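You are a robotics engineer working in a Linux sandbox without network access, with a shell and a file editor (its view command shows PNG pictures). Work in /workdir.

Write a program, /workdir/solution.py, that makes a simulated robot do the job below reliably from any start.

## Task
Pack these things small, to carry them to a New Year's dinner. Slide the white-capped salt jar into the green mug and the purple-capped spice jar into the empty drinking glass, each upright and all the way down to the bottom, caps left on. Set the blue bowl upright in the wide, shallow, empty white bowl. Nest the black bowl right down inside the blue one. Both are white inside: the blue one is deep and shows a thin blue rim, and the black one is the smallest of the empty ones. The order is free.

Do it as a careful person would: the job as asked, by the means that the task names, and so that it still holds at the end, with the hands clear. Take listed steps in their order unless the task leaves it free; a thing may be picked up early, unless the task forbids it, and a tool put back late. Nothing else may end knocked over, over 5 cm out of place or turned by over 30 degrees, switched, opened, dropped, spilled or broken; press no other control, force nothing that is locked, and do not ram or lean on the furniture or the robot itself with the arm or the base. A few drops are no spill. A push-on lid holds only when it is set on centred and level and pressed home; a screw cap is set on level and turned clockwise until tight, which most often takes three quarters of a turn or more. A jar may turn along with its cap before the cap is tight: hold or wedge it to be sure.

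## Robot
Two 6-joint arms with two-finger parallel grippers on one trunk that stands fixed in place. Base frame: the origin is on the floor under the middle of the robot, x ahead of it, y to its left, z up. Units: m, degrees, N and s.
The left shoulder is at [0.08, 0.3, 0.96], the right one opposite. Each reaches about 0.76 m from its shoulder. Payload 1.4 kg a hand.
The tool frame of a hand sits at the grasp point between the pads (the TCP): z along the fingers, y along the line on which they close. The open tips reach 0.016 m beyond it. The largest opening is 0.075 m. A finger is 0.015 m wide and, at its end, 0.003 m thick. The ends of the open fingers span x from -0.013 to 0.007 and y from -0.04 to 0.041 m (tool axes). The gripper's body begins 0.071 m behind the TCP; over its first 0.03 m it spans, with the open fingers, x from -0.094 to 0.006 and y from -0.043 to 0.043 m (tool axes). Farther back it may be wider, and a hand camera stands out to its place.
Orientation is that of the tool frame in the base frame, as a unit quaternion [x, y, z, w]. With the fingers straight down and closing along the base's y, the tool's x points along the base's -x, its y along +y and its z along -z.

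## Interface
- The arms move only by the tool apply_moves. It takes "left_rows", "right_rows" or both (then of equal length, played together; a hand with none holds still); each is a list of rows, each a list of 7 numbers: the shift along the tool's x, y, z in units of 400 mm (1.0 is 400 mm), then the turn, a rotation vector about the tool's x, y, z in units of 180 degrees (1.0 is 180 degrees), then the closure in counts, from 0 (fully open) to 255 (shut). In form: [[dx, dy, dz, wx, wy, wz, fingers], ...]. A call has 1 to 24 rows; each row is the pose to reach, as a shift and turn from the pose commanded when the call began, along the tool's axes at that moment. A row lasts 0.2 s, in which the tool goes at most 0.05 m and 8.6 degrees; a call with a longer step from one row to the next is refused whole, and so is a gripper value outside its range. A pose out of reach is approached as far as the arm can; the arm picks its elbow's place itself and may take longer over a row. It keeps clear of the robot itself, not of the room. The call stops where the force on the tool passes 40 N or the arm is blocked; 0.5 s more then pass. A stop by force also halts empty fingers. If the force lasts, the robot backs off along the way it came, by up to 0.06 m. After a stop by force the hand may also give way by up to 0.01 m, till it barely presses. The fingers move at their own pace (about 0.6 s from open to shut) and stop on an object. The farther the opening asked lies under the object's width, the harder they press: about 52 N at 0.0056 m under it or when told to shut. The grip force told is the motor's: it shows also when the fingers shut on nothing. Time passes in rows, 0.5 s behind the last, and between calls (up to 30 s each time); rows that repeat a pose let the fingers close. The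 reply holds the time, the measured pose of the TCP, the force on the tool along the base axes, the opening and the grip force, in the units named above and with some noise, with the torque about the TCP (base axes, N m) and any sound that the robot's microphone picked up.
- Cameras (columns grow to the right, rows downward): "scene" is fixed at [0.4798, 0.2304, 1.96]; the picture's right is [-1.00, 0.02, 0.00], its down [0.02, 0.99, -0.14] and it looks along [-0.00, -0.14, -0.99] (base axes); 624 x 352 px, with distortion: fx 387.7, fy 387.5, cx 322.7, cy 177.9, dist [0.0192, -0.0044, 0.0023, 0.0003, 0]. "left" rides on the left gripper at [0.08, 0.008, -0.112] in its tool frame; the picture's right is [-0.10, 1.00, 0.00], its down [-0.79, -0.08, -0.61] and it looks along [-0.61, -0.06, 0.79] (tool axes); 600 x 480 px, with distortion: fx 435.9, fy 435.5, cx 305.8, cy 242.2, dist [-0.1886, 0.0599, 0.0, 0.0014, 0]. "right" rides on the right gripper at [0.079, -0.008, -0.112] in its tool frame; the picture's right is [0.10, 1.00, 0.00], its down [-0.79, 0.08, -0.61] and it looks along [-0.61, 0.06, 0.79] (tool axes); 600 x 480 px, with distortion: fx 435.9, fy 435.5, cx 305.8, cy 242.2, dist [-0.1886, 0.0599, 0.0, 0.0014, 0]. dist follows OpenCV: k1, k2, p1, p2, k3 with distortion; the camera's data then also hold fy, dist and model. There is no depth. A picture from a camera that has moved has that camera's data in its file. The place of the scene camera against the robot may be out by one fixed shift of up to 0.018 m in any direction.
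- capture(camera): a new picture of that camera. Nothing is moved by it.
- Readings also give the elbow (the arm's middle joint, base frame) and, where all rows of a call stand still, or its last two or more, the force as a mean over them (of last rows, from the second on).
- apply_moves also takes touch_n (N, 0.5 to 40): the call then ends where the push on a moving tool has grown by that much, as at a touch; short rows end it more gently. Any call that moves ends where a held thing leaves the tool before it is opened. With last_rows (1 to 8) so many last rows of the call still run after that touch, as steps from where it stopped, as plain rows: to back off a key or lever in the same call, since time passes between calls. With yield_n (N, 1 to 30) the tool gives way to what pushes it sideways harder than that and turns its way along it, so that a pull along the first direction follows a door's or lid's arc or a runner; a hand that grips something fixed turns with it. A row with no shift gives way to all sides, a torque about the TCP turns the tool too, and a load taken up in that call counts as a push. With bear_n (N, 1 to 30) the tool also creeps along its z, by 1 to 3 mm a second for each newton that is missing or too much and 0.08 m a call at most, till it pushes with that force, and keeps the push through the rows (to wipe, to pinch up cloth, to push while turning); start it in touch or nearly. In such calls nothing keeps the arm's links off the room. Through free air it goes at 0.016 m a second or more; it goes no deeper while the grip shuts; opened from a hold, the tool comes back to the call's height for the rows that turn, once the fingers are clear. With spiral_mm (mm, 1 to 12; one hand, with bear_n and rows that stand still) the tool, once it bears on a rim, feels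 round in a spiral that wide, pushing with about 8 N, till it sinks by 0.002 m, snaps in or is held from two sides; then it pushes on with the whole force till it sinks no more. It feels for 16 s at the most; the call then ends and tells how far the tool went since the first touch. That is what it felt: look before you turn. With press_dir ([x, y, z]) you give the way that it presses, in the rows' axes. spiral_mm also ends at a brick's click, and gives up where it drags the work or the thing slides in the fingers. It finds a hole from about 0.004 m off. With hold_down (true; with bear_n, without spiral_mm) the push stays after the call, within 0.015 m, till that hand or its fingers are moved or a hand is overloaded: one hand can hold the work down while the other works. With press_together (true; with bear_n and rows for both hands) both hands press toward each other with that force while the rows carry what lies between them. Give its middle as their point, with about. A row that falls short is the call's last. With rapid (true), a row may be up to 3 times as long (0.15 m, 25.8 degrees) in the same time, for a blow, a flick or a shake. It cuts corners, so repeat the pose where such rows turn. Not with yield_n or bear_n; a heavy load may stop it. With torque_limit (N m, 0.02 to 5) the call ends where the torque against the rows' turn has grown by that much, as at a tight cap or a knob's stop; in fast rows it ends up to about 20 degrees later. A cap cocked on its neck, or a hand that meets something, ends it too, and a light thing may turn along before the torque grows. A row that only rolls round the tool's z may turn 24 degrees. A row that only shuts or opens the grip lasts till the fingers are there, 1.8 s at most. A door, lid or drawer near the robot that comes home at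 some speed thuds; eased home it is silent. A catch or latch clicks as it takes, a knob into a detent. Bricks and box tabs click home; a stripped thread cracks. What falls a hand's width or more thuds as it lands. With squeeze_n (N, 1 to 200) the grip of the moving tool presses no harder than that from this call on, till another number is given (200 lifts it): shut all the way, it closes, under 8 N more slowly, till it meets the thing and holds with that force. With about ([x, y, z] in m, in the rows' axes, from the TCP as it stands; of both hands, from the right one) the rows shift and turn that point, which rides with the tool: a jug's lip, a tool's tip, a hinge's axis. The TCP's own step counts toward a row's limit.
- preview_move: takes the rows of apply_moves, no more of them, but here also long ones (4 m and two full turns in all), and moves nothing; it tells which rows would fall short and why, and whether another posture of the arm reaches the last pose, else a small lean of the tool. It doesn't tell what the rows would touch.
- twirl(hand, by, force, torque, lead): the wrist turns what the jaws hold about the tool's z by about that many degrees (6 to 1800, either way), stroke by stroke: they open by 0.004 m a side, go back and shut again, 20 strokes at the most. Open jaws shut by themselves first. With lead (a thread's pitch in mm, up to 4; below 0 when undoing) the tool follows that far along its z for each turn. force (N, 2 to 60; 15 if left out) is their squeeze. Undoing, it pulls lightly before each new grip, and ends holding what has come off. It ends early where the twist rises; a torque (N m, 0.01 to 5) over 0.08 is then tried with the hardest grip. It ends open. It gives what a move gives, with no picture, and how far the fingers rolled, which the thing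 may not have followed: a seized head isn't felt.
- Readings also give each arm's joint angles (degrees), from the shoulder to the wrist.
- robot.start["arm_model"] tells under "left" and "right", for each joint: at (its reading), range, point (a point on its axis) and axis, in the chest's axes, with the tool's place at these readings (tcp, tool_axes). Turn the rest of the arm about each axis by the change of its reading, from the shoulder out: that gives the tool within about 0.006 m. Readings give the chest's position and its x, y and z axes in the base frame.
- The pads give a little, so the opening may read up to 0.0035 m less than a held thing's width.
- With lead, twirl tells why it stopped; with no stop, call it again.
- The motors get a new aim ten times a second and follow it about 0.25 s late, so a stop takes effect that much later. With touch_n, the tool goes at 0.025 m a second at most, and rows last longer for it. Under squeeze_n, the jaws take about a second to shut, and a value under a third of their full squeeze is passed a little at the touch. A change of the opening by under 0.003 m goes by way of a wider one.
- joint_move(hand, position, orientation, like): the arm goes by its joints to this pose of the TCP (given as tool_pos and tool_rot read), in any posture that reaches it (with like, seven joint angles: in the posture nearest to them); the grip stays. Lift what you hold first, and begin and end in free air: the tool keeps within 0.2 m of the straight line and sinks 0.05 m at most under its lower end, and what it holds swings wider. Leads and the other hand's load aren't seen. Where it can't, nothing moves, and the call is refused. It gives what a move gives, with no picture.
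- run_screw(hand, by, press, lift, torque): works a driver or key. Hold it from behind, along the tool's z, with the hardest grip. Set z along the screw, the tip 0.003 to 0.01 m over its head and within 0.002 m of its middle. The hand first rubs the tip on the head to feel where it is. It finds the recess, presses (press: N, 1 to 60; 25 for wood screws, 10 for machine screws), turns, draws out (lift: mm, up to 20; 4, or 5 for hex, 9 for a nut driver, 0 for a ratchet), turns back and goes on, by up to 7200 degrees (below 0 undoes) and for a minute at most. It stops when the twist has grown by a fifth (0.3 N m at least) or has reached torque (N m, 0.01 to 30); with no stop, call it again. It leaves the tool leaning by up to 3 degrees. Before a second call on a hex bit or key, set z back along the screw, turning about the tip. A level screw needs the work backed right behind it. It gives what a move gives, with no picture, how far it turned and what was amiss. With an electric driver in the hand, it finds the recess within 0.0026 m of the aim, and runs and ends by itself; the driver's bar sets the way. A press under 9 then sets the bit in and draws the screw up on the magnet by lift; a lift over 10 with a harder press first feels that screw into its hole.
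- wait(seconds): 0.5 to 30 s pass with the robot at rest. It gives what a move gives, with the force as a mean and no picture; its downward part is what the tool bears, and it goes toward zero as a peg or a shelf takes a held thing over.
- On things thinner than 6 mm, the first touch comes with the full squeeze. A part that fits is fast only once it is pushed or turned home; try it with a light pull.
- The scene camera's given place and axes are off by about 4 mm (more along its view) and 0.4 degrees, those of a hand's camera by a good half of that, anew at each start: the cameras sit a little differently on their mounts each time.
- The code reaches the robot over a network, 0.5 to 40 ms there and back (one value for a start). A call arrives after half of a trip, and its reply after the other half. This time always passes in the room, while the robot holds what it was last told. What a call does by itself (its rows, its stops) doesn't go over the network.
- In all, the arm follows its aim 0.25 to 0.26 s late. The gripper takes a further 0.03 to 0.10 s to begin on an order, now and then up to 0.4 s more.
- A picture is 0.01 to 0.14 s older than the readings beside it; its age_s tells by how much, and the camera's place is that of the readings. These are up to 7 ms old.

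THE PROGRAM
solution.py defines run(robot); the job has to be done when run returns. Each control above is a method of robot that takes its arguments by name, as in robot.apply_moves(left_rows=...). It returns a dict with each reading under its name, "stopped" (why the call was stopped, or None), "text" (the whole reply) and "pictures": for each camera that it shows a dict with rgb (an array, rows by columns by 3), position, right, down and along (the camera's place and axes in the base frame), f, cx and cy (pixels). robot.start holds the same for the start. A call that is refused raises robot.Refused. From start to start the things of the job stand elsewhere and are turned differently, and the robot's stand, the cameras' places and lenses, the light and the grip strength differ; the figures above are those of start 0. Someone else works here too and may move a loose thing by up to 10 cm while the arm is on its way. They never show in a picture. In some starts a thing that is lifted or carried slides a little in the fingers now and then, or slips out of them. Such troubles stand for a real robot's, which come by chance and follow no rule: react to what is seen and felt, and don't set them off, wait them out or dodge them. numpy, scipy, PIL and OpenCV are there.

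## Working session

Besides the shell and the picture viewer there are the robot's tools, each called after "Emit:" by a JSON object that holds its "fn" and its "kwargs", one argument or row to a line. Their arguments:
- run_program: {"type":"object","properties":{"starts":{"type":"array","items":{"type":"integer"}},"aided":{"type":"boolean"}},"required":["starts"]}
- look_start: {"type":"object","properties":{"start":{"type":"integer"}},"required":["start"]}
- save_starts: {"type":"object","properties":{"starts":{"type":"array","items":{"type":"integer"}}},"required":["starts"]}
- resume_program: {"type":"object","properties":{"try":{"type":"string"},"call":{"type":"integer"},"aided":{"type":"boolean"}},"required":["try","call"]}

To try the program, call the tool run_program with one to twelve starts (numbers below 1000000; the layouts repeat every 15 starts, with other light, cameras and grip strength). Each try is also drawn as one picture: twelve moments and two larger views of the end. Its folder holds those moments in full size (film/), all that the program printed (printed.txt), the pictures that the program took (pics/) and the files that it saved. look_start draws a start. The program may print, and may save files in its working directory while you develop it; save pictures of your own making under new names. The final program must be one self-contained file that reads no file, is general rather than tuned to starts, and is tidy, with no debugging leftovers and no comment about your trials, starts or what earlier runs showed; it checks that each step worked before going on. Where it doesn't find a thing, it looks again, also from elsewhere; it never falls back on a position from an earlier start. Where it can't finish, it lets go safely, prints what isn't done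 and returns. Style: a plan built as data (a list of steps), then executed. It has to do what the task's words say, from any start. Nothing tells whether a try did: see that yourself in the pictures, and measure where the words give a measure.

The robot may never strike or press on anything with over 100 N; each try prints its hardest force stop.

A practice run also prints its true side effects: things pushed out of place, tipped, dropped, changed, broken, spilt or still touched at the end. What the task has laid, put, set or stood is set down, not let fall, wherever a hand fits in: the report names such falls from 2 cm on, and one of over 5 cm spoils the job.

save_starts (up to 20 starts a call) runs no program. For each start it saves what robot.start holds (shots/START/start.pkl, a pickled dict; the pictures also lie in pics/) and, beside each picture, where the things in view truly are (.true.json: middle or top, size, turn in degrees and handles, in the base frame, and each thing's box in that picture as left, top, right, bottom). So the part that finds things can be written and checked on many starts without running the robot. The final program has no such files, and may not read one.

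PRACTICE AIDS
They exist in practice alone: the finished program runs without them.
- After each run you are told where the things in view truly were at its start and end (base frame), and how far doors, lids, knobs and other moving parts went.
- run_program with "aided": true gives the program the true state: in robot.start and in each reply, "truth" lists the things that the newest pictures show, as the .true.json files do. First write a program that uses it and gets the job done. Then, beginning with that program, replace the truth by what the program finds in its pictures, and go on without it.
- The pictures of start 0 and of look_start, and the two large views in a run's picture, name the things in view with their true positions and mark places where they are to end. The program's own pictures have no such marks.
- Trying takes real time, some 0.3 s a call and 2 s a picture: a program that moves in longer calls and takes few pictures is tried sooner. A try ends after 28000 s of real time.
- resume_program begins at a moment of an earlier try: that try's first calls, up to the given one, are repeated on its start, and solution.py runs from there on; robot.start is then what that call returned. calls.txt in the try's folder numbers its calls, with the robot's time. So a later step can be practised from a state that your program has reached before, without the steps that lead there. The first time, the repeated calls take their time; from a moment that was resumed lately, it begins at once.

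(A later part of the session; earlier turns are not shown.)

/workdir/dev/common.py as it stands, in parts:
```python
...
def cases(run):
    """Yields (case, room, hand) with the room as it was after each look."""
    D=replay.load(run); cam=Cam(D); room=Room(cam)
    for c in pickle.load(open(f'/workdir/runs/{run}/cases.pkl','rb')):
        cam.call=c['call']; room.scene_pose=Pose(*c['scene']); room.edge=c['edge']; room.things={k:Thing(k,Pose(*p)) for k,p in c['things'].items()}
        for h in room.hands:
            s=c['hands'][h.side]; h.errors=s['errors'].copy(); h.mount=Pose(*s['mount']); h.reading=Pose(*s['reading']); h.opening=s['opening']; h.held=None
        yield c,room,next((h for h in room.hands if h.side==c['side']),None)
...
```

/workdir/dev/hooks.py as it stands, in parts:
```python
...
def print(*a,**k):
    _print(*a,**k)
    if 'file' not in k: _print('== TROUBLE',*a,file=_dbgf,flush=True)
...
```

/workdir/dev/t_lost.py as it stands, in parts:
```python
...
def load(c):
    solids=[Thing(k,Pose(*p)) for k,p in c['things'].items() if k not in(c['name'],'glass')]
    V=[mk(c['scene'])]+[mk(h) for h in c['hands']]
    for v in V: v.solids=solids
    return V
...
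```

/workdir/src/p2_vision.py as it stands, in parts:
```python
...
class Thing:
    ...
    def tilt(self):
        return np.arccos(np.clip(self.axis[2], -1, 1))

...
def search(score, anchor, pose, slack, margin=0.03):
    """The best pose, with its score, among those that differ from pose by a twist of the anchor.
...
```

Emit:
{"fn": "run_program", "kwargs": {
  "starts": [198,200,201],
  "aided": true
}}

```text
start 198: the program ran to its end; ended at 651 s after 473 calls; force stops 0; side effects: pasta bowl was pushed out of place; picture: runs/039_start198/film.png
truly, at the start (base frame, m): coarse salt jar middle [0.665, -0.19, 0.954], turned -90.0 degrees; mug middle [0.73, -0.005, 0.961], turned -76.0 degrees; garlic powder jar middle [0.679, 0.193, 0.957], turned -59.0 degrees; tumbler middle [0.641, 0.331, 0.96], turned -35.0 degrees; noodle bowl middle [0.473, -0.288, 0.956], turned 177.0 degrees; pasta bowl middle [0.506, 0.062, 0.936], turned 99.0 degrees; cereal bowl middle [0.493, 0.305, 0.948], turned -178.0 degrees; oven mode dial middle [0.367, -0.63, 0.812], turned to 0.0 degrees (shut 0.0, open 270.0); top drawer middle [0.628, -0.249, 0.784], slid to 0.0 (shut 0.0, open 0.475); pan cupboard door middle [0.429, 0.241, 0.513], turned to 0.0 degrees (shut 0.0, open 108.0); garlic powder cap middle [0.679, 0.193, 0.995], turned -59.0 degrees; coarse salt cap middle [0.665, -0.19, 0.989], turned -90.0 degrees; second drawer middle [0.628, -0.249, 0.639], slid to 0.0 (shut 0.0, open 0.475); rear left burner knob middle [0.719, -0.493, 0.925], turned to 0.0 degrees (shut 0.0, open 150.0)
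truly, at the end (base frame, m): coarse salt jar middle [0.725, 0.008, 0.961], turned -73.0 degrees; mug middle [0.731, -0.008, 0.961], turned -76.0 degrees; garlic powder jar middle [0.644, 0.331, 0.969], turned -98.0 degrees; tumbler middle [0.641, 0.331, 0.96], turned -35.0 degrees; noodle bowl middle [0.472, 0.147, 0.963], turned -61.0 degrees; pasta bowl middle [0.471, 0.147, 0.936], turned 112.0 degrees; cereal bowl middle [0.475, 0.147, 0.972], turned 140.0 degrees; oven mode dial middle [0.367, -0.63, 0.812], turned to 0.0 degrees (shut 0.0, open 270.0); teaspoon middle [0.545, -0.641, 0.921], turned -90.0 degrees
truly, parts that move: oven mode dial turns from 0 (shut) to 270 (open) degrees: 0 at the start, 0 to 0 on the way, 0 at the end; top drawer slides from 0 (shut) to 475 (open) mm: 0 at the start, 0 to 0 on the way, 0 at the end; pan cupboard door turns from 0 (shut) to 108 (open) degrees: 0 at the start, 0 to 0 on the way, 0 at the end; second drawer slides from 0 (shut) to 475 (open) mm: 0 at the start, 0 to 0 on the way, 0 at the end; rear left burner knob turns from 0 (shut) to 150 (open) degrees: 0 at the start, 0 to 0 on the way, 0 at the end; pepper mill crank turns from 0 (shut) to 360 (open) degrees: 0 at the start, 0 to 0 on the way, 0 at the end; kitchen scale tare button slides from 0 (shut) to 2 (open) mm: -0 at the start, -0 to -0 on the way, -0 at the end; front left burner knob turns from 0 (shut) to 150 (open) degrees: 0 at the start, 0 to 0 on the way, 0 at the end
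the white bowl has moved
the white bowl has moved
the black bowl has moved
the right hand is held back on its way down
the salt jar isn't at its place
right arm: the salt jar has slipped out

start 200: the program ran to its end; ended at 507 s after 323 calls; force stops 0; side effects: none; picture: runs/039_start200/film.png
truly, at the start (base frame, m): coarse salt jar middle [0.665, -0.09, 0.954], turned -90.0 degrees; mug middle [0.745, 0.132, 0.961], turned 98.0 degrees; garlic powder jar middle [0.706, 0.238, 0.957], turned -74.0 degrees; tumbler middle [0.643, 0.428, 0.96], turned 0.0 degrees; noodle bowl middle [0.496, -0.132, 0.956], turned 122.0 degrees; pasta bowl middle [0.53, 0.16, 0.936], turned -90.0 degrees; cereal bowl middle [0.493, 0.378, 0.948], turned -6.0 degrees; top drawer middle [0.628, -0.149, 0.784], slid to 0.0 (shut 0.0, open 0.475); pan cupboard door middle [0.429, 0.341, 0.513], turned to 0.0 degrees (shut 0.0, open 108.0); garlic powder cap middle [0.706, 0.238, 0.995], turned -74.0 degrees; rear left burner knob middle [0.719, -0.393, 0.925], turned to 0.0 degrees (shut 0.0, open 150.0); coarse salt cap middle [0.665, -0.09, 0.989], turned -90.0 degrees; second drawer middle [0.628, -0.149, 0.639], slid to 0.0 (shut 0.0, open 0.475); black pepper jar middle [0.725, -0.165, 0.957], turned -70.0 degrees
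truly, at the end (base frame, m): mug middle [0.744, 0.131, 0.961], turned 98.0 degrees; garlic powder jar middle [0.644, 0.434, 0.969], turned -63.0 degrees; tumbler middle [0.643, 0.428, 0.96], turned 0.0 degrees; noodle bowl middle [0.525, 0.162, 0.963], turned 147.0 degrees; pasta bowl middle [0.53, 0.16, 0.936], turned -90.0 degrees; cereal bowl middle [0.525, 0.164, 0.972], turned -32.0 degrees; teaspoon middle [0.545, -0.541, 0.921], turned -90.0 degrees; rice glass middle [0.54, -0.65, 0.96], turned -90.0 degrees; garlic powder cap middle [0.644, 0.434, 1.007], turned -63.0 degrees
truly, parts that move: top drawer slides from 0 (shut) to 475 (open) mm: 0 at the start, 0 to 0 on the way, 0 at the end; pan cupboard door turns from 0 (shut) to 108 (open) degrees: 0 at the start, 0 to 0 on the way, 0 at the end; rear left burner knob turns from 0 (shut) to 150 (open) degrees: 0 at the start, 0 to 0 on the way, 0 at the end; second drawer slides from 0 (shut) to 475 (open) mm: 0 at the start, 0 to 0 on the way, 0 at the end; oven mode dial turns from 0 (shut) to 270 (open) degrees: 0 at the start, 0 to 0 on the way, 0 at the end; pepper mill crank turns from 0 (shut) to 360 (open) degrees: 0 at the start, 0 to 0 on the way, 0 at the end; kitchen scale tare button slides from 0 (shut) to 2 (open) mm: -0 at the start, -0 to -0 on the way, -0 at the end; front left burner knob turns from 0 (shut) to 150 (open) degrees: 0 at the start, 0 to 0 on the way, 0 at the end
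the salt jar isn't at its place

start 201: the program ran to its end; ended at 453 s after 327 calls; force stops 0; side effects: none; picture: runs/039_start201/film.png
truly, at the start (base frame, m): coarse salt jar middle [0.665, -0.09, 0.954], turned -90.0 degrees; mug middle [0.724, 0.025, 0.961], turned 7.0 degrees; garlic powder jar middle [0.708, 0.246, 0.957], turned -89.0 degrees; tumbler middle [0.635, 0.395, 0.96], turned -104.0 degrees; noodle bowl middle [0.505, -0.159, 0.956], turned 80.0 degrees; pasta bowl middle [0.491, 0.187, 0.936], turned 92.0 degrees; cereal bowl middle [0.469, 0.425, 0.948], turned 70.0 degrees; oven mode dial middle [0.367, -0.53, 0.812], turned to 0.0 degrees (shut 0.0, open 270.0); teaspoon middle [0.545, -0.541, 0.921], turned -90.0 degrees; top drawer middle [0.628, -0.149, 0.784], slid to 0.0 (shut 0.0, open 0.475); pan cupboard door middle [0.429, 0.341, 0.513], turned to 0.0 degrees (shut 0.0, open 108.0); garlic powder cap middle [0.708, 0.246, 0.995], turned -89.0 degrees; rice glass middle [0.54, -0.65, 0.96], turned -90.0 degrees; rear left burner knob middle [0.719, -0.393, 0.925], turned to 0.0 degrees (shut 0.0, open 150.0); coarse salt cap middle [0.665, -0.09, 0.989], turned -90.0 degrees; second drawer middle [0.628, -0.149, 0.639], slid to 0.0 (shut 0.0, open 0.475)
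truly, at the end (base frame, m): mug middle [0.724, 0.025, 0.961], turned 8.0 degrees; garlic powder jar middle [0.635, 0.396, 0.969], turned -31.0 degrees; tumbler middle [0.635, 0.395, 0.96], turned -104.0 degrees; noodle bowl middle [0.494, 0.186, 0.963], turned 104.0 degrees; pasta bowl middle [0.491, 0.187, 0.936], turned 92.0 degrees; cereal bowl middle [0.494, 0.187, 0.973], turned 18.0 degrees; oven mode dial middle [0.367, -0.53, 0.812], turned to 0.0 degrees (shut 0.0, open 270.0); teaspoon middle [0.545, -0.541, 0.921], turned -90.0 degrees; rice glass middle [0.54, -0.65, 0.96], turned -90.0 degrees; garlic powder cap middle [0.635, 0.396, 1.007], turned -31.0 degrees
truly, parts that move: oven mode dial turns from 0 (shut) to 270 (open) degrees: 0 at the start, 0 to 0 on the way, 0 at the end; top drawer slides from 0 (shut) to 475 (open) mm: 0 at the start, 0 to 0 on the way, 0 at the end; pan cupboard door turns from 0 (shut) to 108 (open) degrees: 0 at the start, 0 to 0 on the way, 0 at the end; rear left burner knob turns from 0 (shut) to 150 (open) degrees: 0 at the start, 0 to 0 on the way, 0 at the end; second drawer slides from 0 (shut) to 475 (open) mm: 0 at the start, 0 to 0 on the way, 0 at the end; pepper mill crank turns from 0 (shut) to 360 (open) degrees: 0 at the start, 0 to 0 on the way, 0 at the end; kitchen scale tare button slides from 0 (shut) to 2 (open) mm: -0 at the start, -0 to -0 on the way, -0 at the end; front left burner knob turns from 0 (shut) to 150 (open) degrees: 0 at the start, 0 to 0 on the way, 0 at the end
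the blue bowl isn't at its place
the blue bowl isn't at its place
the blue bowl isn't at its place
```

```bash
cd /workdir && grep -nE "MOVE|==|SET DOWN|^   foot|squeeze|LOOK \{" runs/039_start198/debug.txt | cut -c1-210 | sed -n 1,75p
```

```text
56:MOVE spice ('left', 'merit', 22, 'pitch', 54, 'glass', array([0.64, 0.34, 0.93]), array([0., 0., 1.]))
57:== pick 
79:  #66 l n2 t105 d[0. 0. 0.] p[ 675.9  193.9 1001.2] F[1.0, -0.6, 2.2] w37.8 g49.0 {'squeeze_n': 50}  
87:== place 
117:    SET DOWN [-3.2 -0.   1. ] [0.2 0.4 0.1] sag [ 0.   0.5 -0.3 -0.2  0.4  0.1] foot [642.8 338.4 924.8] tilt 0.4 true (array([0.64, 0.33, 0.97]), 1)
118:== let_go 
131:== seek spice
137:   foot spice  (array([644.3, 338. , 926. ]), 'tilt', 0.0, 'in', 'glass', ['27/27', '77/107'])
141:MOVE blue ('right', 'merit', 25, 'pitch', 31, 'white', array([0.5 , 0.07, 0.92]), array([0., 0., 1.]))
142:== pick 
162:  #117 r n2 t170 d[0. 0. 0.] p[ 390.5 -284.1  986.8] F[-2.2, -0.9, 0.6] w10.8 g49.9 {'squeeze_n': 50}  
172:== place 
175:LOOK {'white'}  hand [ 0.3 -0.6 -0. ] grip [13.1 -8.4  0.7] [4.6 4.8 3.6] score 0.19 white[-1.4  7.2  1.3] blue[21.8 62.  68.4]tilt5.4/48
177:== TROUBLE the white bowl has moved
178:== place 
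181:LOOK {'white'}  hand [-0.1 -0.4 -0.9] grip [-12.2  -9.    1.6] [4.7 4.3 3. ] score 0.21 white[-1.6  7.1  1.3] blue[21.5 50.3 60.2]tilt8.2/46
183:== TROUBLE the white bowl has moved
184:== place 
187:LOOK {'black'} UNSEEN {'white'} hand [ 0.4 -0.9 -0.4] grip [-13.6 -22.5   0.3] [ 9.  -0.  -3.7] score 0.20 white[ 17.5 -22.3   1.2] blue[11.8 37.8 46.9]tilt9.9/44 black[-1.2  7.1  0. ]
189:== TROUBLE the black bowl has moved
190:== put_aside 
191:== place 
234:== TROUBLE the right hand is held back on its way down
238:== put_aside 
239:== place 
289:    SET DOWN [3.5 1.4 2. ] [0.3 0.2 0.1] sag [ 0.2 -0.1  0.3 -0.1 -0.4  0. ] foot [ 465.3 -285.7  910.6] tilt 1.0 true (array([ 0.47, -0.29,  0.96]), 1)
290:== let_go 
303:== seek white
309:   foot white  (array([469.8, 154.3, 915. ]), 'tilt', 0.0, 'in', None, ['83/84', '118/118'])
313:== seek blue
319:   foot blue  (array([ 467.2, -279.1,  913.1]), 'tilt', 0.3, 'in', None, ['65/73', '188/198'])
323:MOVE blue ('right', 'merit', 25, 'pitch', 31, 'white', array([0.47, 0.15, 0.92]), array([0., 0., 1.]))
324:== pick 
348:  #223 r n2 t295 d[0. 0. 0.] p[ 428.2 -363.1  984.5] F[-0.3, 0.4, -0.3] w12.2 g42.7 {'squeeze_n': 50}  
358:== place 
396:    SET DOWN [5.  1.3 6.9] [ 0.6 -0.9 -0.2] sag [-0.  -0.1 -0.  -1.1  0.2 -0.1] foot [462.2 153.2 916.2] tilt 1.1 true (array([0.47, 0.15, 0.96]), 2)
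397:== let_go 
408:== seek blue
414:   foot blue  (array([470.4, 153.6, 921. ]), 'tilt', 0.2, 'in', 'white', ['53/92', '198/198'])
418:MOVE black ('left', 'merit', 25, 'pitch', 9, 'blue', array([0.47, 0.15, 0.94]), array([0., 0., 1.]))
419:== pick 
441:  #280 l n2 t362 d[0. 0. 0.] p[465.5 403.  985.5] F[-0.9, -0.6, 1.8] w5.1 g50.3 {'squeeze_n': 50}  
449:== place 
473:    SET DOWN [-5.7 -2.2  1.8] [-0.2  2.7 -0.7] sag [-0.2 -0.4  0.7 -0.1  0.6 -0.2] foot [478.9 155.6 937.4] tilt 2.7 true (array([0.47, 0.15, 0.97]), 3)
474:== let_go 
487:== seek black
493:   foot black  (array([469.3, 153.9, 937.8]), 'tilt', 0.1, 'in', 'blue', ['72/73', '134/206'])
497:MOVE salt ('right', 'merit', 19, 'pitch', 57, None, array([ 0.45, -0.28,  0.91]), array([0., 0., 1.]))
498:== pick 
507:   foot salt UNSEEN (array([ 663.8, -184.9,  914.1]), 'tilt', 0.2, 'in', None, ['11/13', '2/88'])
508:== TROUBLE the salt jar isn't at its place
516:== seek salt
522:   foot salt UNSEEN (array([ 663.8, -184.9,  914.1]), 'tilt', 0.2, 'in', None, ['37/37', '4/105'])
531:   foot salt  (array([ 662.1, -183.3,  913.2]), 'tilt', 0.0, 'in', None, ['39/39', '21/91'])
535:MOVE salt ('right', 'merit', 19, 'pitch', 57, None, array([ 0.45, -0.28,  0.91]), array([0., 0., 1.]))
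536:== pick 
558:  #356 r n2 t487 d[0. 0. 0.] p[ 661.2 -190.   998.9] F[2.9, 0.6, 0.1] w51.3 g49.1 {'squeeze_n': 50}  
566:== place 
569:== TROUBLE right arm: the salt jar has slipped out
580:== seek salt
586:   foot salt  (array([ 565.5, -239. ,  914.4]), 'tilt', 0.0, 'in', None, ['36/36', '91/103'])
590:MOVE salt ('right', 'merit', 19, 'pitch', 39, None, array([ 0.45, -0.28,  0.91]), array([0., 0., 1.]))
591:== pick 
611:  #391 r n2 t538 d[0. 0. 0.] p[ 564.3 -246.   996.6] F[-1.6, -1.2, 0.0] w51.0 g48.3 {'squeeze_n': 50}  
619:== place 
639:    SET DOWN [-1.7  1.2 -0.8] [0.1 0.7 0.1] sag [ 0.4 -0.6  0.3  0.1 -0.3  0.4] foot [ 452.5 -283.7  914.8] tilt 0.7 true (array([ 0.45, -0.29,  0.95]), 1)
640:== let_go 
651:== seek salt
657:   foot salt  (array([ 454.6, -284.9,  915.4]), 'tilt', 0.1, 'in', None, ['30/30', '100/104'])
661:MOVE salt ('left', 'merit', 19, 'pitch', 81, 'mug', array([0.73, 0.02, 0.92]), array([0., 0., 1.]))
662:== pick 
687:  #439 l n2 t596 d[0. 0. 0.] p[ 448.2 -291.6  999.7] F[1.0, -1.7, 0.9] w51.3 g49.4 {'squeeze_n': 50}  
695:== place 
721:    SET DOWN [-3.6  2.7  3.2] [0.1 0.4 0.2] sag [-0.2  1.8 -1.9 -0.2  0.5  0.5] foot [729.9  15.9 938.5] tilt 0.5 true (array([0.73, 0.01, 0.98]), 1)
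722:== let_go 
```

View /workdir/runs/039_start198/film.png

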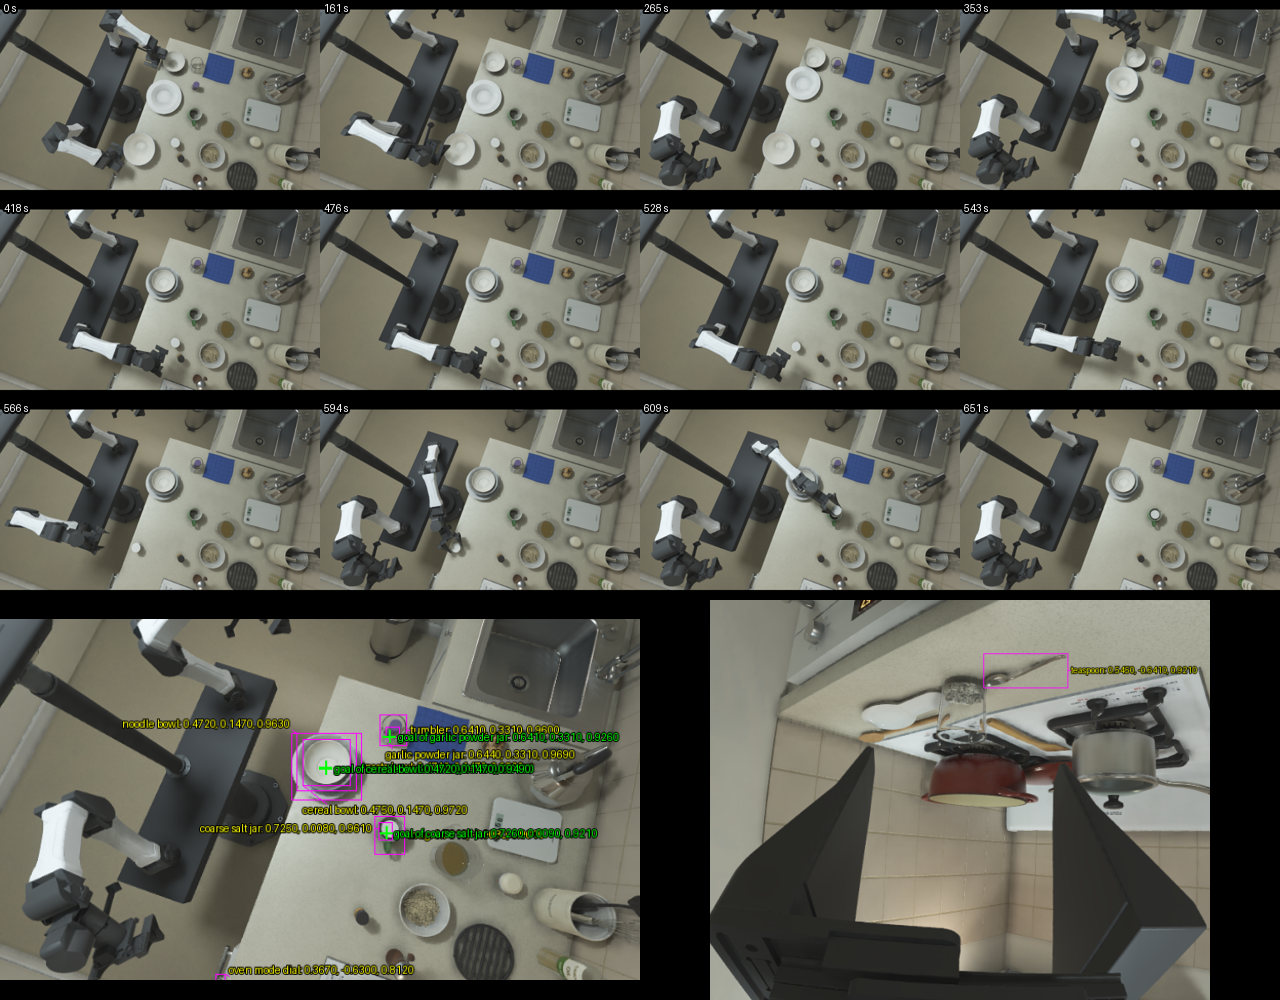

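```bash
cd /workdir && sed -n 158,290p runs/039_start198/debug.txt | grep -v "^       miss" | cut -c1-200; ls runs/039_start198/look1[12]*
```

```text
    settled [ 0.2 -0.2  2.4] [0.1 0.  0. ] sag [ 0.1 -0.1  0.3 -0.  -0.4  0. ]
LOOK   hand [-0.1 -0.1  0.1] white[-1.3  6.5  1.2] blue[-1.1  5.3  0.8]
       whi84/86 blu54/62 bla51/71 sal39/39 spi27/27 mug28/44 gla28/48 pep30/30 || blu57/86
  #117 r n2 t170 d[0. 0. 0.] p[ 390.5 -284.1  986.8] F[-2.2, -0.9, 0.6] w10.8 g49.9 {'squeeze_n': 50}  
  #118 r n7 t172 d[ -2.14  19.9  -36.97] p[ 373.1 -284.1 1007.5] F[-1.8, -0.4, -4.7] w10.8 g49.3   
  #119 r n5 t174 d[ -1.63  22.06 -13.28] p[ 375.  -284.8 1012. ] F[0.8, -0.2, -6.1] w10.8 g49.3   
  #120 r n4 t175 d[  0.43  19.28 -10.12] p[ 384.8 -285.2 1026.2] F[-0.7, 0.1, -8.2] w10.8 g48.8   
    settled [2.1 1.5 2.6] [ 0.4 -1.1  0.4] sag [ 0.1 -2.  -1.7 -6.1  1.5  0. ]
LOOK   hand [0. 0. 0.] grip [  2.4 -14.5   1.8] [8.2 3.2 1.9] score 0.71 white[-1.3  6.5  1.2] blue[0.2 3.7 2.9]tilt10.0/10
       whi84/86 blu69/77 bla51/71 sal39/39 spi27/27 mug27/44 gla28/48 pep30/30 || blu70/78
== place 
    route foot z [33. 37. 42. 46. 47. 55. 71. 71. 71. 75.] tilt [10.  7.  4.  0.  0.  0.  0.  0.  0.  0.]
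  #123 r n12 t179 d[193.77  79.9   20.23] p[ 462.6  -98.8 1067.6] F[3.5, -2.0, -0.7] w14.6 g45.7   
LOOK {'white'}  hand [ 0.3 -0.6 -0. ] grip [13.1 -8.4  0.7] [4.6 4.8 3.6] score 0.19 white[-1.4  7.2  1.3] blue[21.8 62.  68.4]tilt5.4/48
       whi62/64 blu1/72 bla51/71 sal39/39 spi27/27 mug28/44 gla28/48 pep30/30 || blu25/88
== TROUBLE the white bowl has moved
== place 
    route foot z [84. 74. 74. 75. 75. 75. 75. 75. 75. 75. 75.] tilt [5. 4. 2. 1. 0. 0. 0. 0. 0. 0. 0.]
  #126 r n4 t181 d[21.54 11.19 14.07] p[ 466.2  -75.2 1065.8] F[0.7, -2.4, -2.0] w14.6 g45.4   
LOOK {'white'}  hand [-0.1 -0.4 -0.9] grip [-12.2  -9.    1.6] [4.7 4.3 3. ] score 0.21 white[-1.6  7.1  1.3] blue[21.5 50.3 60.2]tilt8.2/46
       whi65/67 blu17/71 bla52/71 sal39/39 spi27/27 mug27/44 gla29/48 pep30/30 || blu43/145
== TROUBLE the white bowl has moved
== place 
    route foot z [78. 69. 71. 74. 75. 75. 75. 75. 75. 75. 75.] tilt [8. 6. 4. 1. 0. 0. 0. 0. 0. 0. 0.]
  #129 r n4 t183 d[35.75  7.63 15.01] p[ 463.9  -40.2 1057.7] F[0.7, -4.7, -1.2] w14.6 g45.1   
LOOK {'black'} UNSEEN {'white'} hand [ 0.4 -0.9 -0.4] grip [-13.6 -22.5   0.3] [ 9.  -0.  -3.7] score 0.20 white[ 17.5 -22.3   1.2] blue[11.8 37.8 46.9]tilt9.9/44 black[-1.2  7.1  0. ]
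       whi10/63 blu9/87 bla48/70 sal39/39 spi27/27 mug28/44 gla29/48 pep30/30 || whi0/33 blu16/130 sal22/23
== TROUBLE the black bowl has moved
== put_aside 
== place 
    route foot z [64. 57. 61. 65. 65. 65. 65. 65. 65. 65.] tilt [10.  7.  4.  0.  0.  0.  0.  0.  0.  0.]
  #132 r n9 t187 d[-82.34 -98.01 -77.19] p[ 426.2 -160.  1044.7] F[5.3, 2.2, -0.4] w14.6 g45.3   
LOOK  UNSEEN {'white'} hand [-0.4  0.1 -1.7] grip [  9.6 -12.6  -0.7] [7.6 2.4 0.8] score 0.31 white[ 17.5 -22.3   1.2] blue[ 8.6 27.4 38.1]tilt8.8/33
       whi9/85 blu17/70 bla48/70 sal39/39 spi27/27 mug27/44 gla29/48 pep30/30 || blu18/37 mug40/58
    route foot z [50. 53. 58. 63. 63. 63. 63. 63. 63.] tilt [9. 6. 3. 0. 0. 0. 0. 0. 0.]
  #135 r n8 t190 d[-79.91 -57.4  -75.72] p[ 376.5 -274.5 1034. ] F[5.2, 0.0, -2.6] w14.6 g44.8   
  #136 r n3 t191 d[-4.86  9.88  3.36] p[ 378.5 -275.  1034.3] F[-4.6, 0.3, -6.4] w14.6 g45.2   
  #137 r n3 t192 d[-4.38 11.16  0.14] p[ 380.3 -277.5 1035.2] F[-3.8, 1.5, -8.0] w14.6 g45.7   
  #138 r n4 t194 d[-0.86 14.91 -3.91] p[ 382.7 -275.2 1043.7] F[0.4, -1.6, -7.7] w14.6 g45.6   
    settled [ 0.6 -0.2  1.5] [-0.1 -0.5  0.1] sag [ -0.2  -1.5  -1.7 -10.2   0.7  -0.1]
LOOK  UNSEEN {'white'} hand [-0.3  1.5 -1.1] grip [10.4  7.4  5.9] [-2.8  4.3 11.6] score 0.40 white[ 17.5 -22.3   1.2] blue[14.5 30.6 40.9]tilt12.8/27
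       whi10/85 blu46/95 bla48/70 sal39/39 spi27/27 mug27/44 gla29/48 pep30/30 || blu7/37 sal13/13 pep13/23
    route foot z [63. 63. 63. 63. 63. 63. 63. 63. 64. 65.] tilt [13. 10.  5.  1.  0.  0.  0.  0.  0.  0.]
  #141 r n5 t196 d[-1.05 -0.04 -3.39] p[ 379.9 -275.7 1046.6] F[0.8, 0.8, -8.7] w14.6 g45.5   
    settled [-1.7  0.3 -0.8] [-0.7  0.1  0.1] sag [-0.2 -2.  -1.7 -9.9  0.5 -0.7]
LOOK  UNSEEN {'white'} hand [-0.2  1.1 -0.2] grip [ 8.7 10.1  3.5] [-5.7  4.3 14.6] score 0.40 white[ 17.5 -22.3   1.2] blue[17.3 39.6 35.6]tilt17.0/36
       whi10/85 blu44/98 bla48/70 sal39/39 spi27/27 mug28/44 gla29/48 pep30/30 || blu11/30 sal13/13 pep13/25
    route foot z [69. 67. 65. 64. 64. 64. 64. 64.] tilt [17. 12.  5.  0.  0.  0.  0.  0.]
  #144 r n6 t198 d[ 5.39  4.42 -0.35] p[ 377.9 -268.3 1050.6] F[0.3, -1.6, -8.9] w14.9 g46.7   
  #145 r n3 t200 d[ 2.77 -6.27  3.16] p[ 376.5 -271.7 1049.2] F[-2.1, -2.6, -7.2] w14.9 g42.3   
    settled [ 0.3  0.1 -1.1] [0.6 0.1 0.1] sag [ 0.2 -1.8 -1.8 -9.  -1.  -1.1]
LOOK  UNSEEN {'white'} hand [-0.   0.5  0.2] grip [34.3 51.1 -3.7] [-17.5   7.5  30.4] score 0.34 white[ 17.5 -22.3   1.2] blue[27.3 56.  53. ]tilt35.2/52
       whi10/85 blu48/101 bla48/70 sal39/39 spi27/27 mug28/44 gla29/48 pep30/30 || blu0/42 sal18/20 pep18/25
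    route foot z [77. 67. 57. 51. 54. 56. 59. 62. 64. 65.] tilt [35. 26. 13.  1.  0.  0.  0.  0.  0.  0.]
  #148 r n10 t203 d[-23.13   5.08   0.52] p[ 388.2 -281.1 1082. ] F[-0.5, 0.8, -8.1] w14.9 g42.1   
  #149 r n4 t204 d[ 9.66 -9.89 -1.23] p[ 385.  -283.7 1085.5] F[2.4, -0.1, -1.3] w14.6 g42.3   
  #150 r n4 t205 d[15.51 -5.47  3.89] p[ 384.4 -285.2 1084.7] F[0.7, 0.1, 1.2] w14.6 g42.4   
  #151 r n4 t207 d[11.65 -5.71  2.39] p[ 384.3 -287.4 1084.5] F[1.1, 1.2, 4.1] w14.6 g42.7   
    settled [ -4.7  -0.4 -11.7] [-0.9  3.2  0.5] sag [ 0.3 -1.1  0.8 -2.2 -3.1 -2.3]
LOOK  UNSEEN {'white'} hand [0.4 1.1 2. ] grip [ 22.8  15.4 -20.4] [-1.6 12.2  4.9] score 0.11 white[ 17.5 -22.3   1.2] blue[34.9 75.8 27.3]tilt12.4/80
       whi10/85 blu11/95 bla48/70 sal39/39 spi27/27 mug27/44 gla29/48 pep30/30 || blu2/36 sal14/27 pep12/23
  #154 r n4 t208 d[14.96 -0.85  4.96] p[ 384.8 -290.  1083.8] F[-1.1, 0.7, 6.3] w14.6 g42.8   
  #155 r n5 t210 d[16.94 -0.33  2.59] p[ 385.7 -290.9 1083.1] F[-4.5, 0.2, 6.5] w14.9 g42.9   
== TROUBLE the right hand is held back on its way down
  #156 r n3 t211 d[-5.09  3.71 -4.66] p[ 389.1 -290.1 1084.6] F[-2.0, -0.7, 1.3] w14.6 g43.2   
    settled [-5.   2.8 -0. ] [0.3 0.8 1.2] sag [ 0.   0.7  2.1  2.9  1.2 -2.2]
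== put_aside 
== place 
    route foot z [75. 65. 65. 65. 65. 65. 65. 65. 65.] tilt [12.  8.  3.  0.  0.  0.  0.  0.  0.]
    route foot z [75. 65. 65. 65. 65. 65. 65. 65. 65.] tilt [12.  8.  3.  0.  0.  0.  0.  0.  0.]
  #157 r n10 t214 d[  2.39 -37.95  45.08] p[ 405.1 -352.2 1077.8] F[-1.3, -0.8, 2.9] w14.9 g43.4   
  #158 r n3 t215 d[ 1.41  6.83 -3.87] p[ 402.4 -353.5 1076.6] F[-0.1, -1.6, 2.0] w14.6 g42.7   
  #159 r n3 t216 d[6.26 7.77 2.75] p[ 402.7 -353.4 1076.1] F[-2.1, -3.4, 3.6] w14.6 g42.8   
  #160 r n3 t217 d[6.99 8.13 0.67] p[ 403.  -352.4 1075.7] F[-2.6, -6.0, 3.9] w14.6 g42.6   
    settled [-0.9  6.4 -3.1] [1.3 0.6 1.2] sag [1.2 0.8 2.1 6.5 5.9 1.1]
LOOK  UNSEEN {'white'} hand [0.  0.1 0.5] grip [-8.5 11.1 -6.6] [ 0.3 -6.2 -0.5] score 0.11 white[ 17.5 -22.3   1.2] blue[-8.1 69.4 37.8]tilt7.1/73
       whi10/85 blu19/91 bla48/70 sal39/39 spi27/27 mug28/44 gla29/48 pep30/30 || blu5/26 sal7/16 mug0/21
  #163 r n5 t219 d[-5.26 -7.45  8.36] p[ 417.9 -356.2 1078.4] F[-2.4, -2.8, 3.8] w14.6 g42.3   
  #164 r n3 t220 d[11.35  1.83  0.83] p[ 419.  -356.2 1078.2] F[-2.3, -5.1, 6.4] w14.6 g42.1   
  #165 r n3 t222 d[ 6.54  0.88 -2.5 ] p[ 416.4 -355.7 1077. ] F[2.5, -5.3, 8.0] w14.6 g42.9   
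    settled [-1.1 -0.6 -7.5] [ 0.3  1.5 -0.2] sag [1.4 1.2 2.8 9.7 4.9 1.1]
LOOK  UNSEEN {'white'} hand [ 0.1 -0.4  0.9] grip [-4.7  1.4  3.7] [ 0.6 -7.1 -1.3] score 0.11 white[ 17.5 -22.3   1.2] blue[-6.2 71.3 41.2]tilt8.9/70
       whi10/85 blu16/91 bla48/70 sal39/39 spi27/27 mug28/44 gla29/48 pep30/30 || blu0/26 mug1/26 pep1/25
  #168 r n5 t224 d[-4.32 -5.14 -0.45] p[ 395.6 -343.  1020.3] F[-0.2, -0.3, -0.2] w11.3 g45.4   
  #169 r n7 t226 d[-55.56 -15.69 -12.35] p[ 397.4 -344.2 1023.7] F[-3.2, 0.9, -7.2] w11.3 g45.0   
  #170 r n7 t228 d[-53.69 -16.61 -10.31] p[ 418.6 -361.4 1059.9] F[4.8, -0.9, -2.8] w11.3 g44.5   
    settled [ 3.3  1.8 11.6] [ 0.4 -2.5  0.1] sag [ 0.2 -1.9 -1.7 -7.3  1.1  1.1]
LOOK  UNSEEN {'white'} hand [-0.3 -0.9 -2.4] grip [-14.7 -31.8  21.3] [ 15.4 -33.8 -31. ] score 0.53 white[ 17.5 -22.3   1.2] blue[1.1 5.2 5.4]tilt46.6/47
       whi10/85 blu63/91 bla48/70 sal39/39 spi27/27 mug27/44 gla29/48 pep30/30 || blu1/84 mug31/56 pep0/25
    route foot z [50. 46. 52. 61. 61. 61. 61. 62.] tilt [47. 31. 12.  0.  0.  0.  0.  0.]
  #173 r n13 t231 d[ 16.32 -27.69  49.29] p[ 471.7 -398.4 1062.8] F[-0.7, 0.1, -4.7] w11.6 g44.5   
  #174 r n5 t233 d[21.05 14.36 -3.61] p[ 457.6 -386.9 1063.2] F[1.9, -0.6, -3.0] w11.6 g44.3   
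  #175 r n3 t234 d[ 5.21  8.28 -2.84] p[ 452.9 -379.8 1059.5] F[5.9, -3.8, -2.1] w11.6 g44.9   
    settled [ 0.5 -0.6  3.2] [-0.2 -0.5 -0. ] sag [ 0.1 -1.8 -1.4 -0.3  5.7  1.5]
LOOK  UNSEEN {'white'} hand [ 0.4 -1.2  0.4] grip [ 2.8 -2.3 -1.3] [ 0.7  0.4 -0. ] score 0.69 white[ 17.5 -22.3   1.2] blue[-1.2  2.1 -0.1]tilt1.0/1
       whi10/85 blu59/70 bla48/70 sal39/39 spi27/27 mug27/44 gla29/48 pep30/30 || blu52/87 mug43/100 pep0/11
  #178 r n5 t236 d[  7.67 -10.45  16.89] p[ 452.8 -378.9 1038.9] F[5.4, -2.7, -2.2] w11.6 g45.0   
  #179 r n5 t238 d[  7.98 -12.9   14.37] p[ 453.4 -378.  1019.3] F[4.5, -3.8, -2.5] w11.6 g44.9   
  #180 r n4 t239 d[ 3.72 -8.55  5.61] p[ 452.6 -379.9 1008.3] F[5.5, -2.4, -2.4] w11.6 g45.0   
  #181 r n13 t242 d[ 24.09 -35.5   25.83] p[ 449.6 -380.5  994.9] F[0.8, -2.5, 4.6] w11.3 g43.8   
  #182 r n3 t243 d[ 1.12 -1.51 -1.25] p[ 449.4 -380.7  995. ] F[1.2, -2.3, 4.3] w11.3 g43.8   
    SET DOWN [3.5 1.4 2. ] [0.3 0.2 0.1] sag [ 0.2 -0.1  0.3 -0.1 -0.4  0. ] foot [ 465.3 -285.7  910.6] tilt 1.0 true (array([ 0.47, -0.29,  0.96]), 1)
== let_go 
runs/039_start198/look113h.jpg
runs/039_start198/look113s.jpg
runs/039_start198/look116h.jpg
runs/039_start198/look116s.jpg
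runs/039_start198/look122h.jpg
runs/039_start198/look122s.jpg
runs/039_start198/look125h.jpg
runs/039_start198/look125s.jpg
runs/039_start198/look128h.jpg
runs/039_start198/look128s.jpg
```

```bash
cd /workdir
cat > dev/t_slide.py <<'EOF'
import glob,re
for f in sorted(glob.glob('/workdir/runs/0[123]*/debug.txt')):
    name=None; w0=None; ws=[]; notes=[]
    def flush(end):
        global w0,ws,notes
        if w0 is not None and name in('blue','black'):
            d=max([abs(w-w0) for w in ws] or [0]); t=max([n[1] for n in notes] or [0]); s=min([n[2] for n in notes] or [1])
            allrec.append((name,d,t,s))
            if d>0.9 or t>14 or s<0.45: print(f.split('/')[-2],name,'w',w0,sorted(set(ws)),'tilt est/true/score',notes[:6],end)
        w0=None; ws=[]; notes=[]
    allrec=globals().get('allrec',[])
    for l in open(f):
        if l.startswith('MOVE'): flush(''); name=l.split()[1]
        m=re.search(r' w([\d.]+) g',l)
        if m and "'squeeze_n': 50" in l: flush(''); w0=float(m.group(1))
        elif l.startswith('== let_go'): flush('')
        elif l.startswith('== TROUBLE') and ('slipped' in l or "haven't" in l): flush(l.strip()[11:])
        elif l.startswith('== DROP'): w0=None
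        elif m and w0 is not None: ws.append(float(m.group(1)))
        m=re.search(r'score ([\d.]+).*'+str(name)+r'\[[^\]]*\]tilt([\d.]+)/(\d+)',l)
        if m and w0 is not None: notes.append((float(m.group(2)),int(m.group(3)),float(m.group(1))))
print(len(allrec))
EOF
python3 dev/t_slide.py | cut -c1-260
python3 - <<'EOF'
import pickle
for c in pickle.load(open('/workdir/runs/039_start198/cases.pkl','rb')):
    if 120<c['call']<175: print(c['call'],c['raw']['pasta bowl']['centre'],c['raw']['noodle bowl'].get('centre'),c['raw']['noodle bowl'].get('tilt'))
print(c['raw']['noodle bowl'])
EOF
```

```text
010_start2 blue w 12.1 [0.0, 11.5, 75.0] tilt est/true/score [(8.2, 8, 0.6)] 
011_start15 black w 4.9 [0.0, 4.6, 74.6] tilt est/true/score [(8.3, 8, 0.76)] 
011_start23 black w 3.2 [0.0, 3.2, 75.0] tilt est/true/score [(8.9, 9, 0.72)] 
011_start23 black w 8.8 [74.8] tilt est/true/score [] 
011_start24 black w 5.1 [3.5, 4.2, 4.4] tilt est/true/score [(8.8, 9, 0.75), (2.0, 2, 0.69), (9.3, 9, 0.76)] 
016_start2 blue w 12.1 [10.5, 10.9, 11.5] tilt est/true/score [(9.0, 9, 0.65), (0.8, 1, 0.63), (4.2, 4, 0.71)] 
016_start25 black w 4.8 [3.7, 4.4] tilt est/true/score [(8.8, 8, 0.77), (0.5, 1, 0.6), (0.6, 1, 0.63)] 
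018_start16 blue w 11.6 [11.6, 11.8] tilt est/true/score [(59.1, 58, 0.66), (10.8, 11, 0.66), (0.4, 3, 0.54)] 
018_start16 black w 5.1 [4.6] tilt est/true/score [(16.3, 16, 0.75), (1.4, 1, 0.71), (0.5, 1, 0.63)] 
018_start17 blue w 11.7 [11.7] tilt est/true/score [(54.4, 54, 0.64), (4.4, 5, 0.62), (0.9, 1, 0.66)] 
018_start17 black w 5.1 [4.4, 4.6] tilt est/true/score [(35.1, 35, 0.7), (2.7, 3, 0.62), (9.7, 9, 0.71)] 
018_start44 black w 3.4 [3.4] tilt est/true/score [(34.3, 34, 0.57), (3.5, 3, 0.67), (0.8, 1, 0.68)] 
019_start35 black w 5.4 [3.2, 3.5] tilt est/true/score [(14.5, 14, 0.7), (2.7, 2, 0.67), (1.3, 1, 0.65)] 
020_start46 blue w 12.3 [12.0, 12.3] tilt est/true/score [(6.8, 6, 0.6), (0.3, 1, 0.44), (1.4, 1, 0.56), (0.2, 2, 0.56)] 
020_start47 black w 4.3 [3.0, 3.2, 4.1] tilt est/true/score [(9.3, 10, 0.72), (3.1, 3, 0.65), (11.4, 11, 0.69)] 
021_start105 black w 5.6 [4.6, 4.8, 5.0] tilt est/true/score [] 
021_start110 black w 5.0 [0.0, 2.5, 2.7] tilt est/true/score [] left arm: the black bowl has slipped out
021_start110 black w 3.8 [2.7, 2.9, 3.6] tilt est/true/score [] 
022_start113 black w 3.4 [0.0, 3.4] tilt est/true/score [] left arm: the black bowl has slipped out
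022_start113 black w 5.7 [4.7] tilt est/true/score [] 
022_start116 black w 4.6 [3.5, 3.7, 4.4] tilt est/true/score [] 
022_start134 black w 5.6 [4.4] tilt est/true/score [] 
022_start149 black w 5.1 [3.3, 3.5, 4.4] tilt est/true/score [] 
031_start155 blue w 12.4 [12.0, 12.2] tilt est/true/score [(4.3, 5, 0.64), (0.5, 3, 0.42), (0.3, 3, 0.51)] 
032_start155 blue w 11.0 [11.0, 12.0, 14.4] tilt est/true/score [(0.8, 2, 0.65), (3.3, 3, 0.43), (2.5, 3, 0.52), (2.3, 2, 0.6), (0.7, 1, 0.66), (16.8, 16, 0.65)] 
034_start172 black w 3.2 [0.0, 3.2] tilt est/true/score [] left arm: the black bowl has slipped out
034_start176 black w 3.6 [0.0, 2.6] tilt est/true/score [] left arm: the black bowl has slipped out
034_start176 black w 5.3 [0.0, 4.6] tilt est/true/score [] left arm: the black bowl has slipped out
039_start198 blue w 10.8 [10.8, 11.3, 11.6, 14.6, 14.9] tilt est/true/score [(10.0, 10, 0.71), (5.4, 48, 0.19), (8.2, 46, 0.21), (9.9, 44, 0.2), (8.8, 33, 0.31), (12.8, 27, 0.4)] 
039_start198 blue w 12.2 [11.9] tilt est/true/score [(3.9, 5, 0.77), (7.2, 1, 0.42), (8.2, 9, 0.64), (3.2, 1, 0.7), (0.4, 2, 0.65)] 
039_start198 black w 5.1 [3.5, 4.3] tilt est/true/score [(9.4, 10, 0.75), (0.6, 1, 0.72), (0.1, 1, 0.71)] 
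155
122 [0.506, 0.062, 0.936] [0.464, -0.289, 0.986] 10
125 [0.497, 0.095, 0.936] [0.514, -0.115, 0.972] 48
128 [0.491, 0.117, 0.936] [0.524, -0.091, 0.974] 46
131 [0.471, 0.147, 0.936] [0.535, -0.054, 0.973] 44
134 [0.471, 0.147, 0.936] [0.501, -0.167, 0.968] 33
140 [0.471, 0.147, 0.936] [0.462, -0.308, 0.978] 27
143 [0.471, 0.147, 0.936] [0.459, -0.32, 0.988] 36
147 [0.471, 0.147, 0.936] [0.448, -0.302, 0.973] 52
153 [0.471, 0.147, 0.936] [0.435, -0.336, 1.002] 80
162 [0.471, 0.147, 0.936] [0.473, -0.349, 0.996] 73
167 [0.471, 0.147, 0.936] [0.48, -0.351, 0.993] 70
172 [0.471, 0.147, 0.936] [0.468, -0.3, 0.988] 47
{'name': 'noodle bowl', 'centre': [0.472, 0.147, 0.963], 'size': [0.19, 0.187, 0.085], 'yaw': -61.0, 'tilt': 0, 'foot_top_z': [0.92, 1.005]}
```

```bash
cd /workdir && cat dev/mont.py | head -20; python3 - <<'EOF'
import cv2,numpy as np
r='/workdir/runs/039_start198/'
ims=[cv2.imread(r+f) for f in('look122s.jpg','look122h.jpg','look125s.jpg','look125h.jpg')]
cv2.imwrite('/tmp/m.png',np.vstack([np.hstack(ims[:2]),np.hstack(ims[2:])]))
EOF
```

```text
import sys,cv2,numpy as np
out=sys.argv[1]; cols=int(sys.argv[2]); sc=float(sys.argv[3]); ims=[]
for f in sys.argv[4:]:
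    im=cv2.imread(f); im=cv2.resize(im,None,fx=sc,fy=sc,interpolation=cv2.INTER_AREA if sc<1 else cv2.INTER_CUBIC)
    cv2.putText(im,f.split('/')[-1][:-4],(5,15),0,0.5,(0,255,255),1); ims.append(im)
H=max(i.shape[0] for i in ims); W=max(i.shape[1] for i in ims)
ims=[cv2.copyMakeBorder(i,0,H-i.shape[0],0,W-i.shape[1],0) for i in ims]
while len(ims)%cols: ims.append(np.zeros_like(ims[0]))
cv2.imwrite(out,np.vstack([np.hstack(ims[i:i+cols]) for i in range(0,len(ims),cols)]))
```

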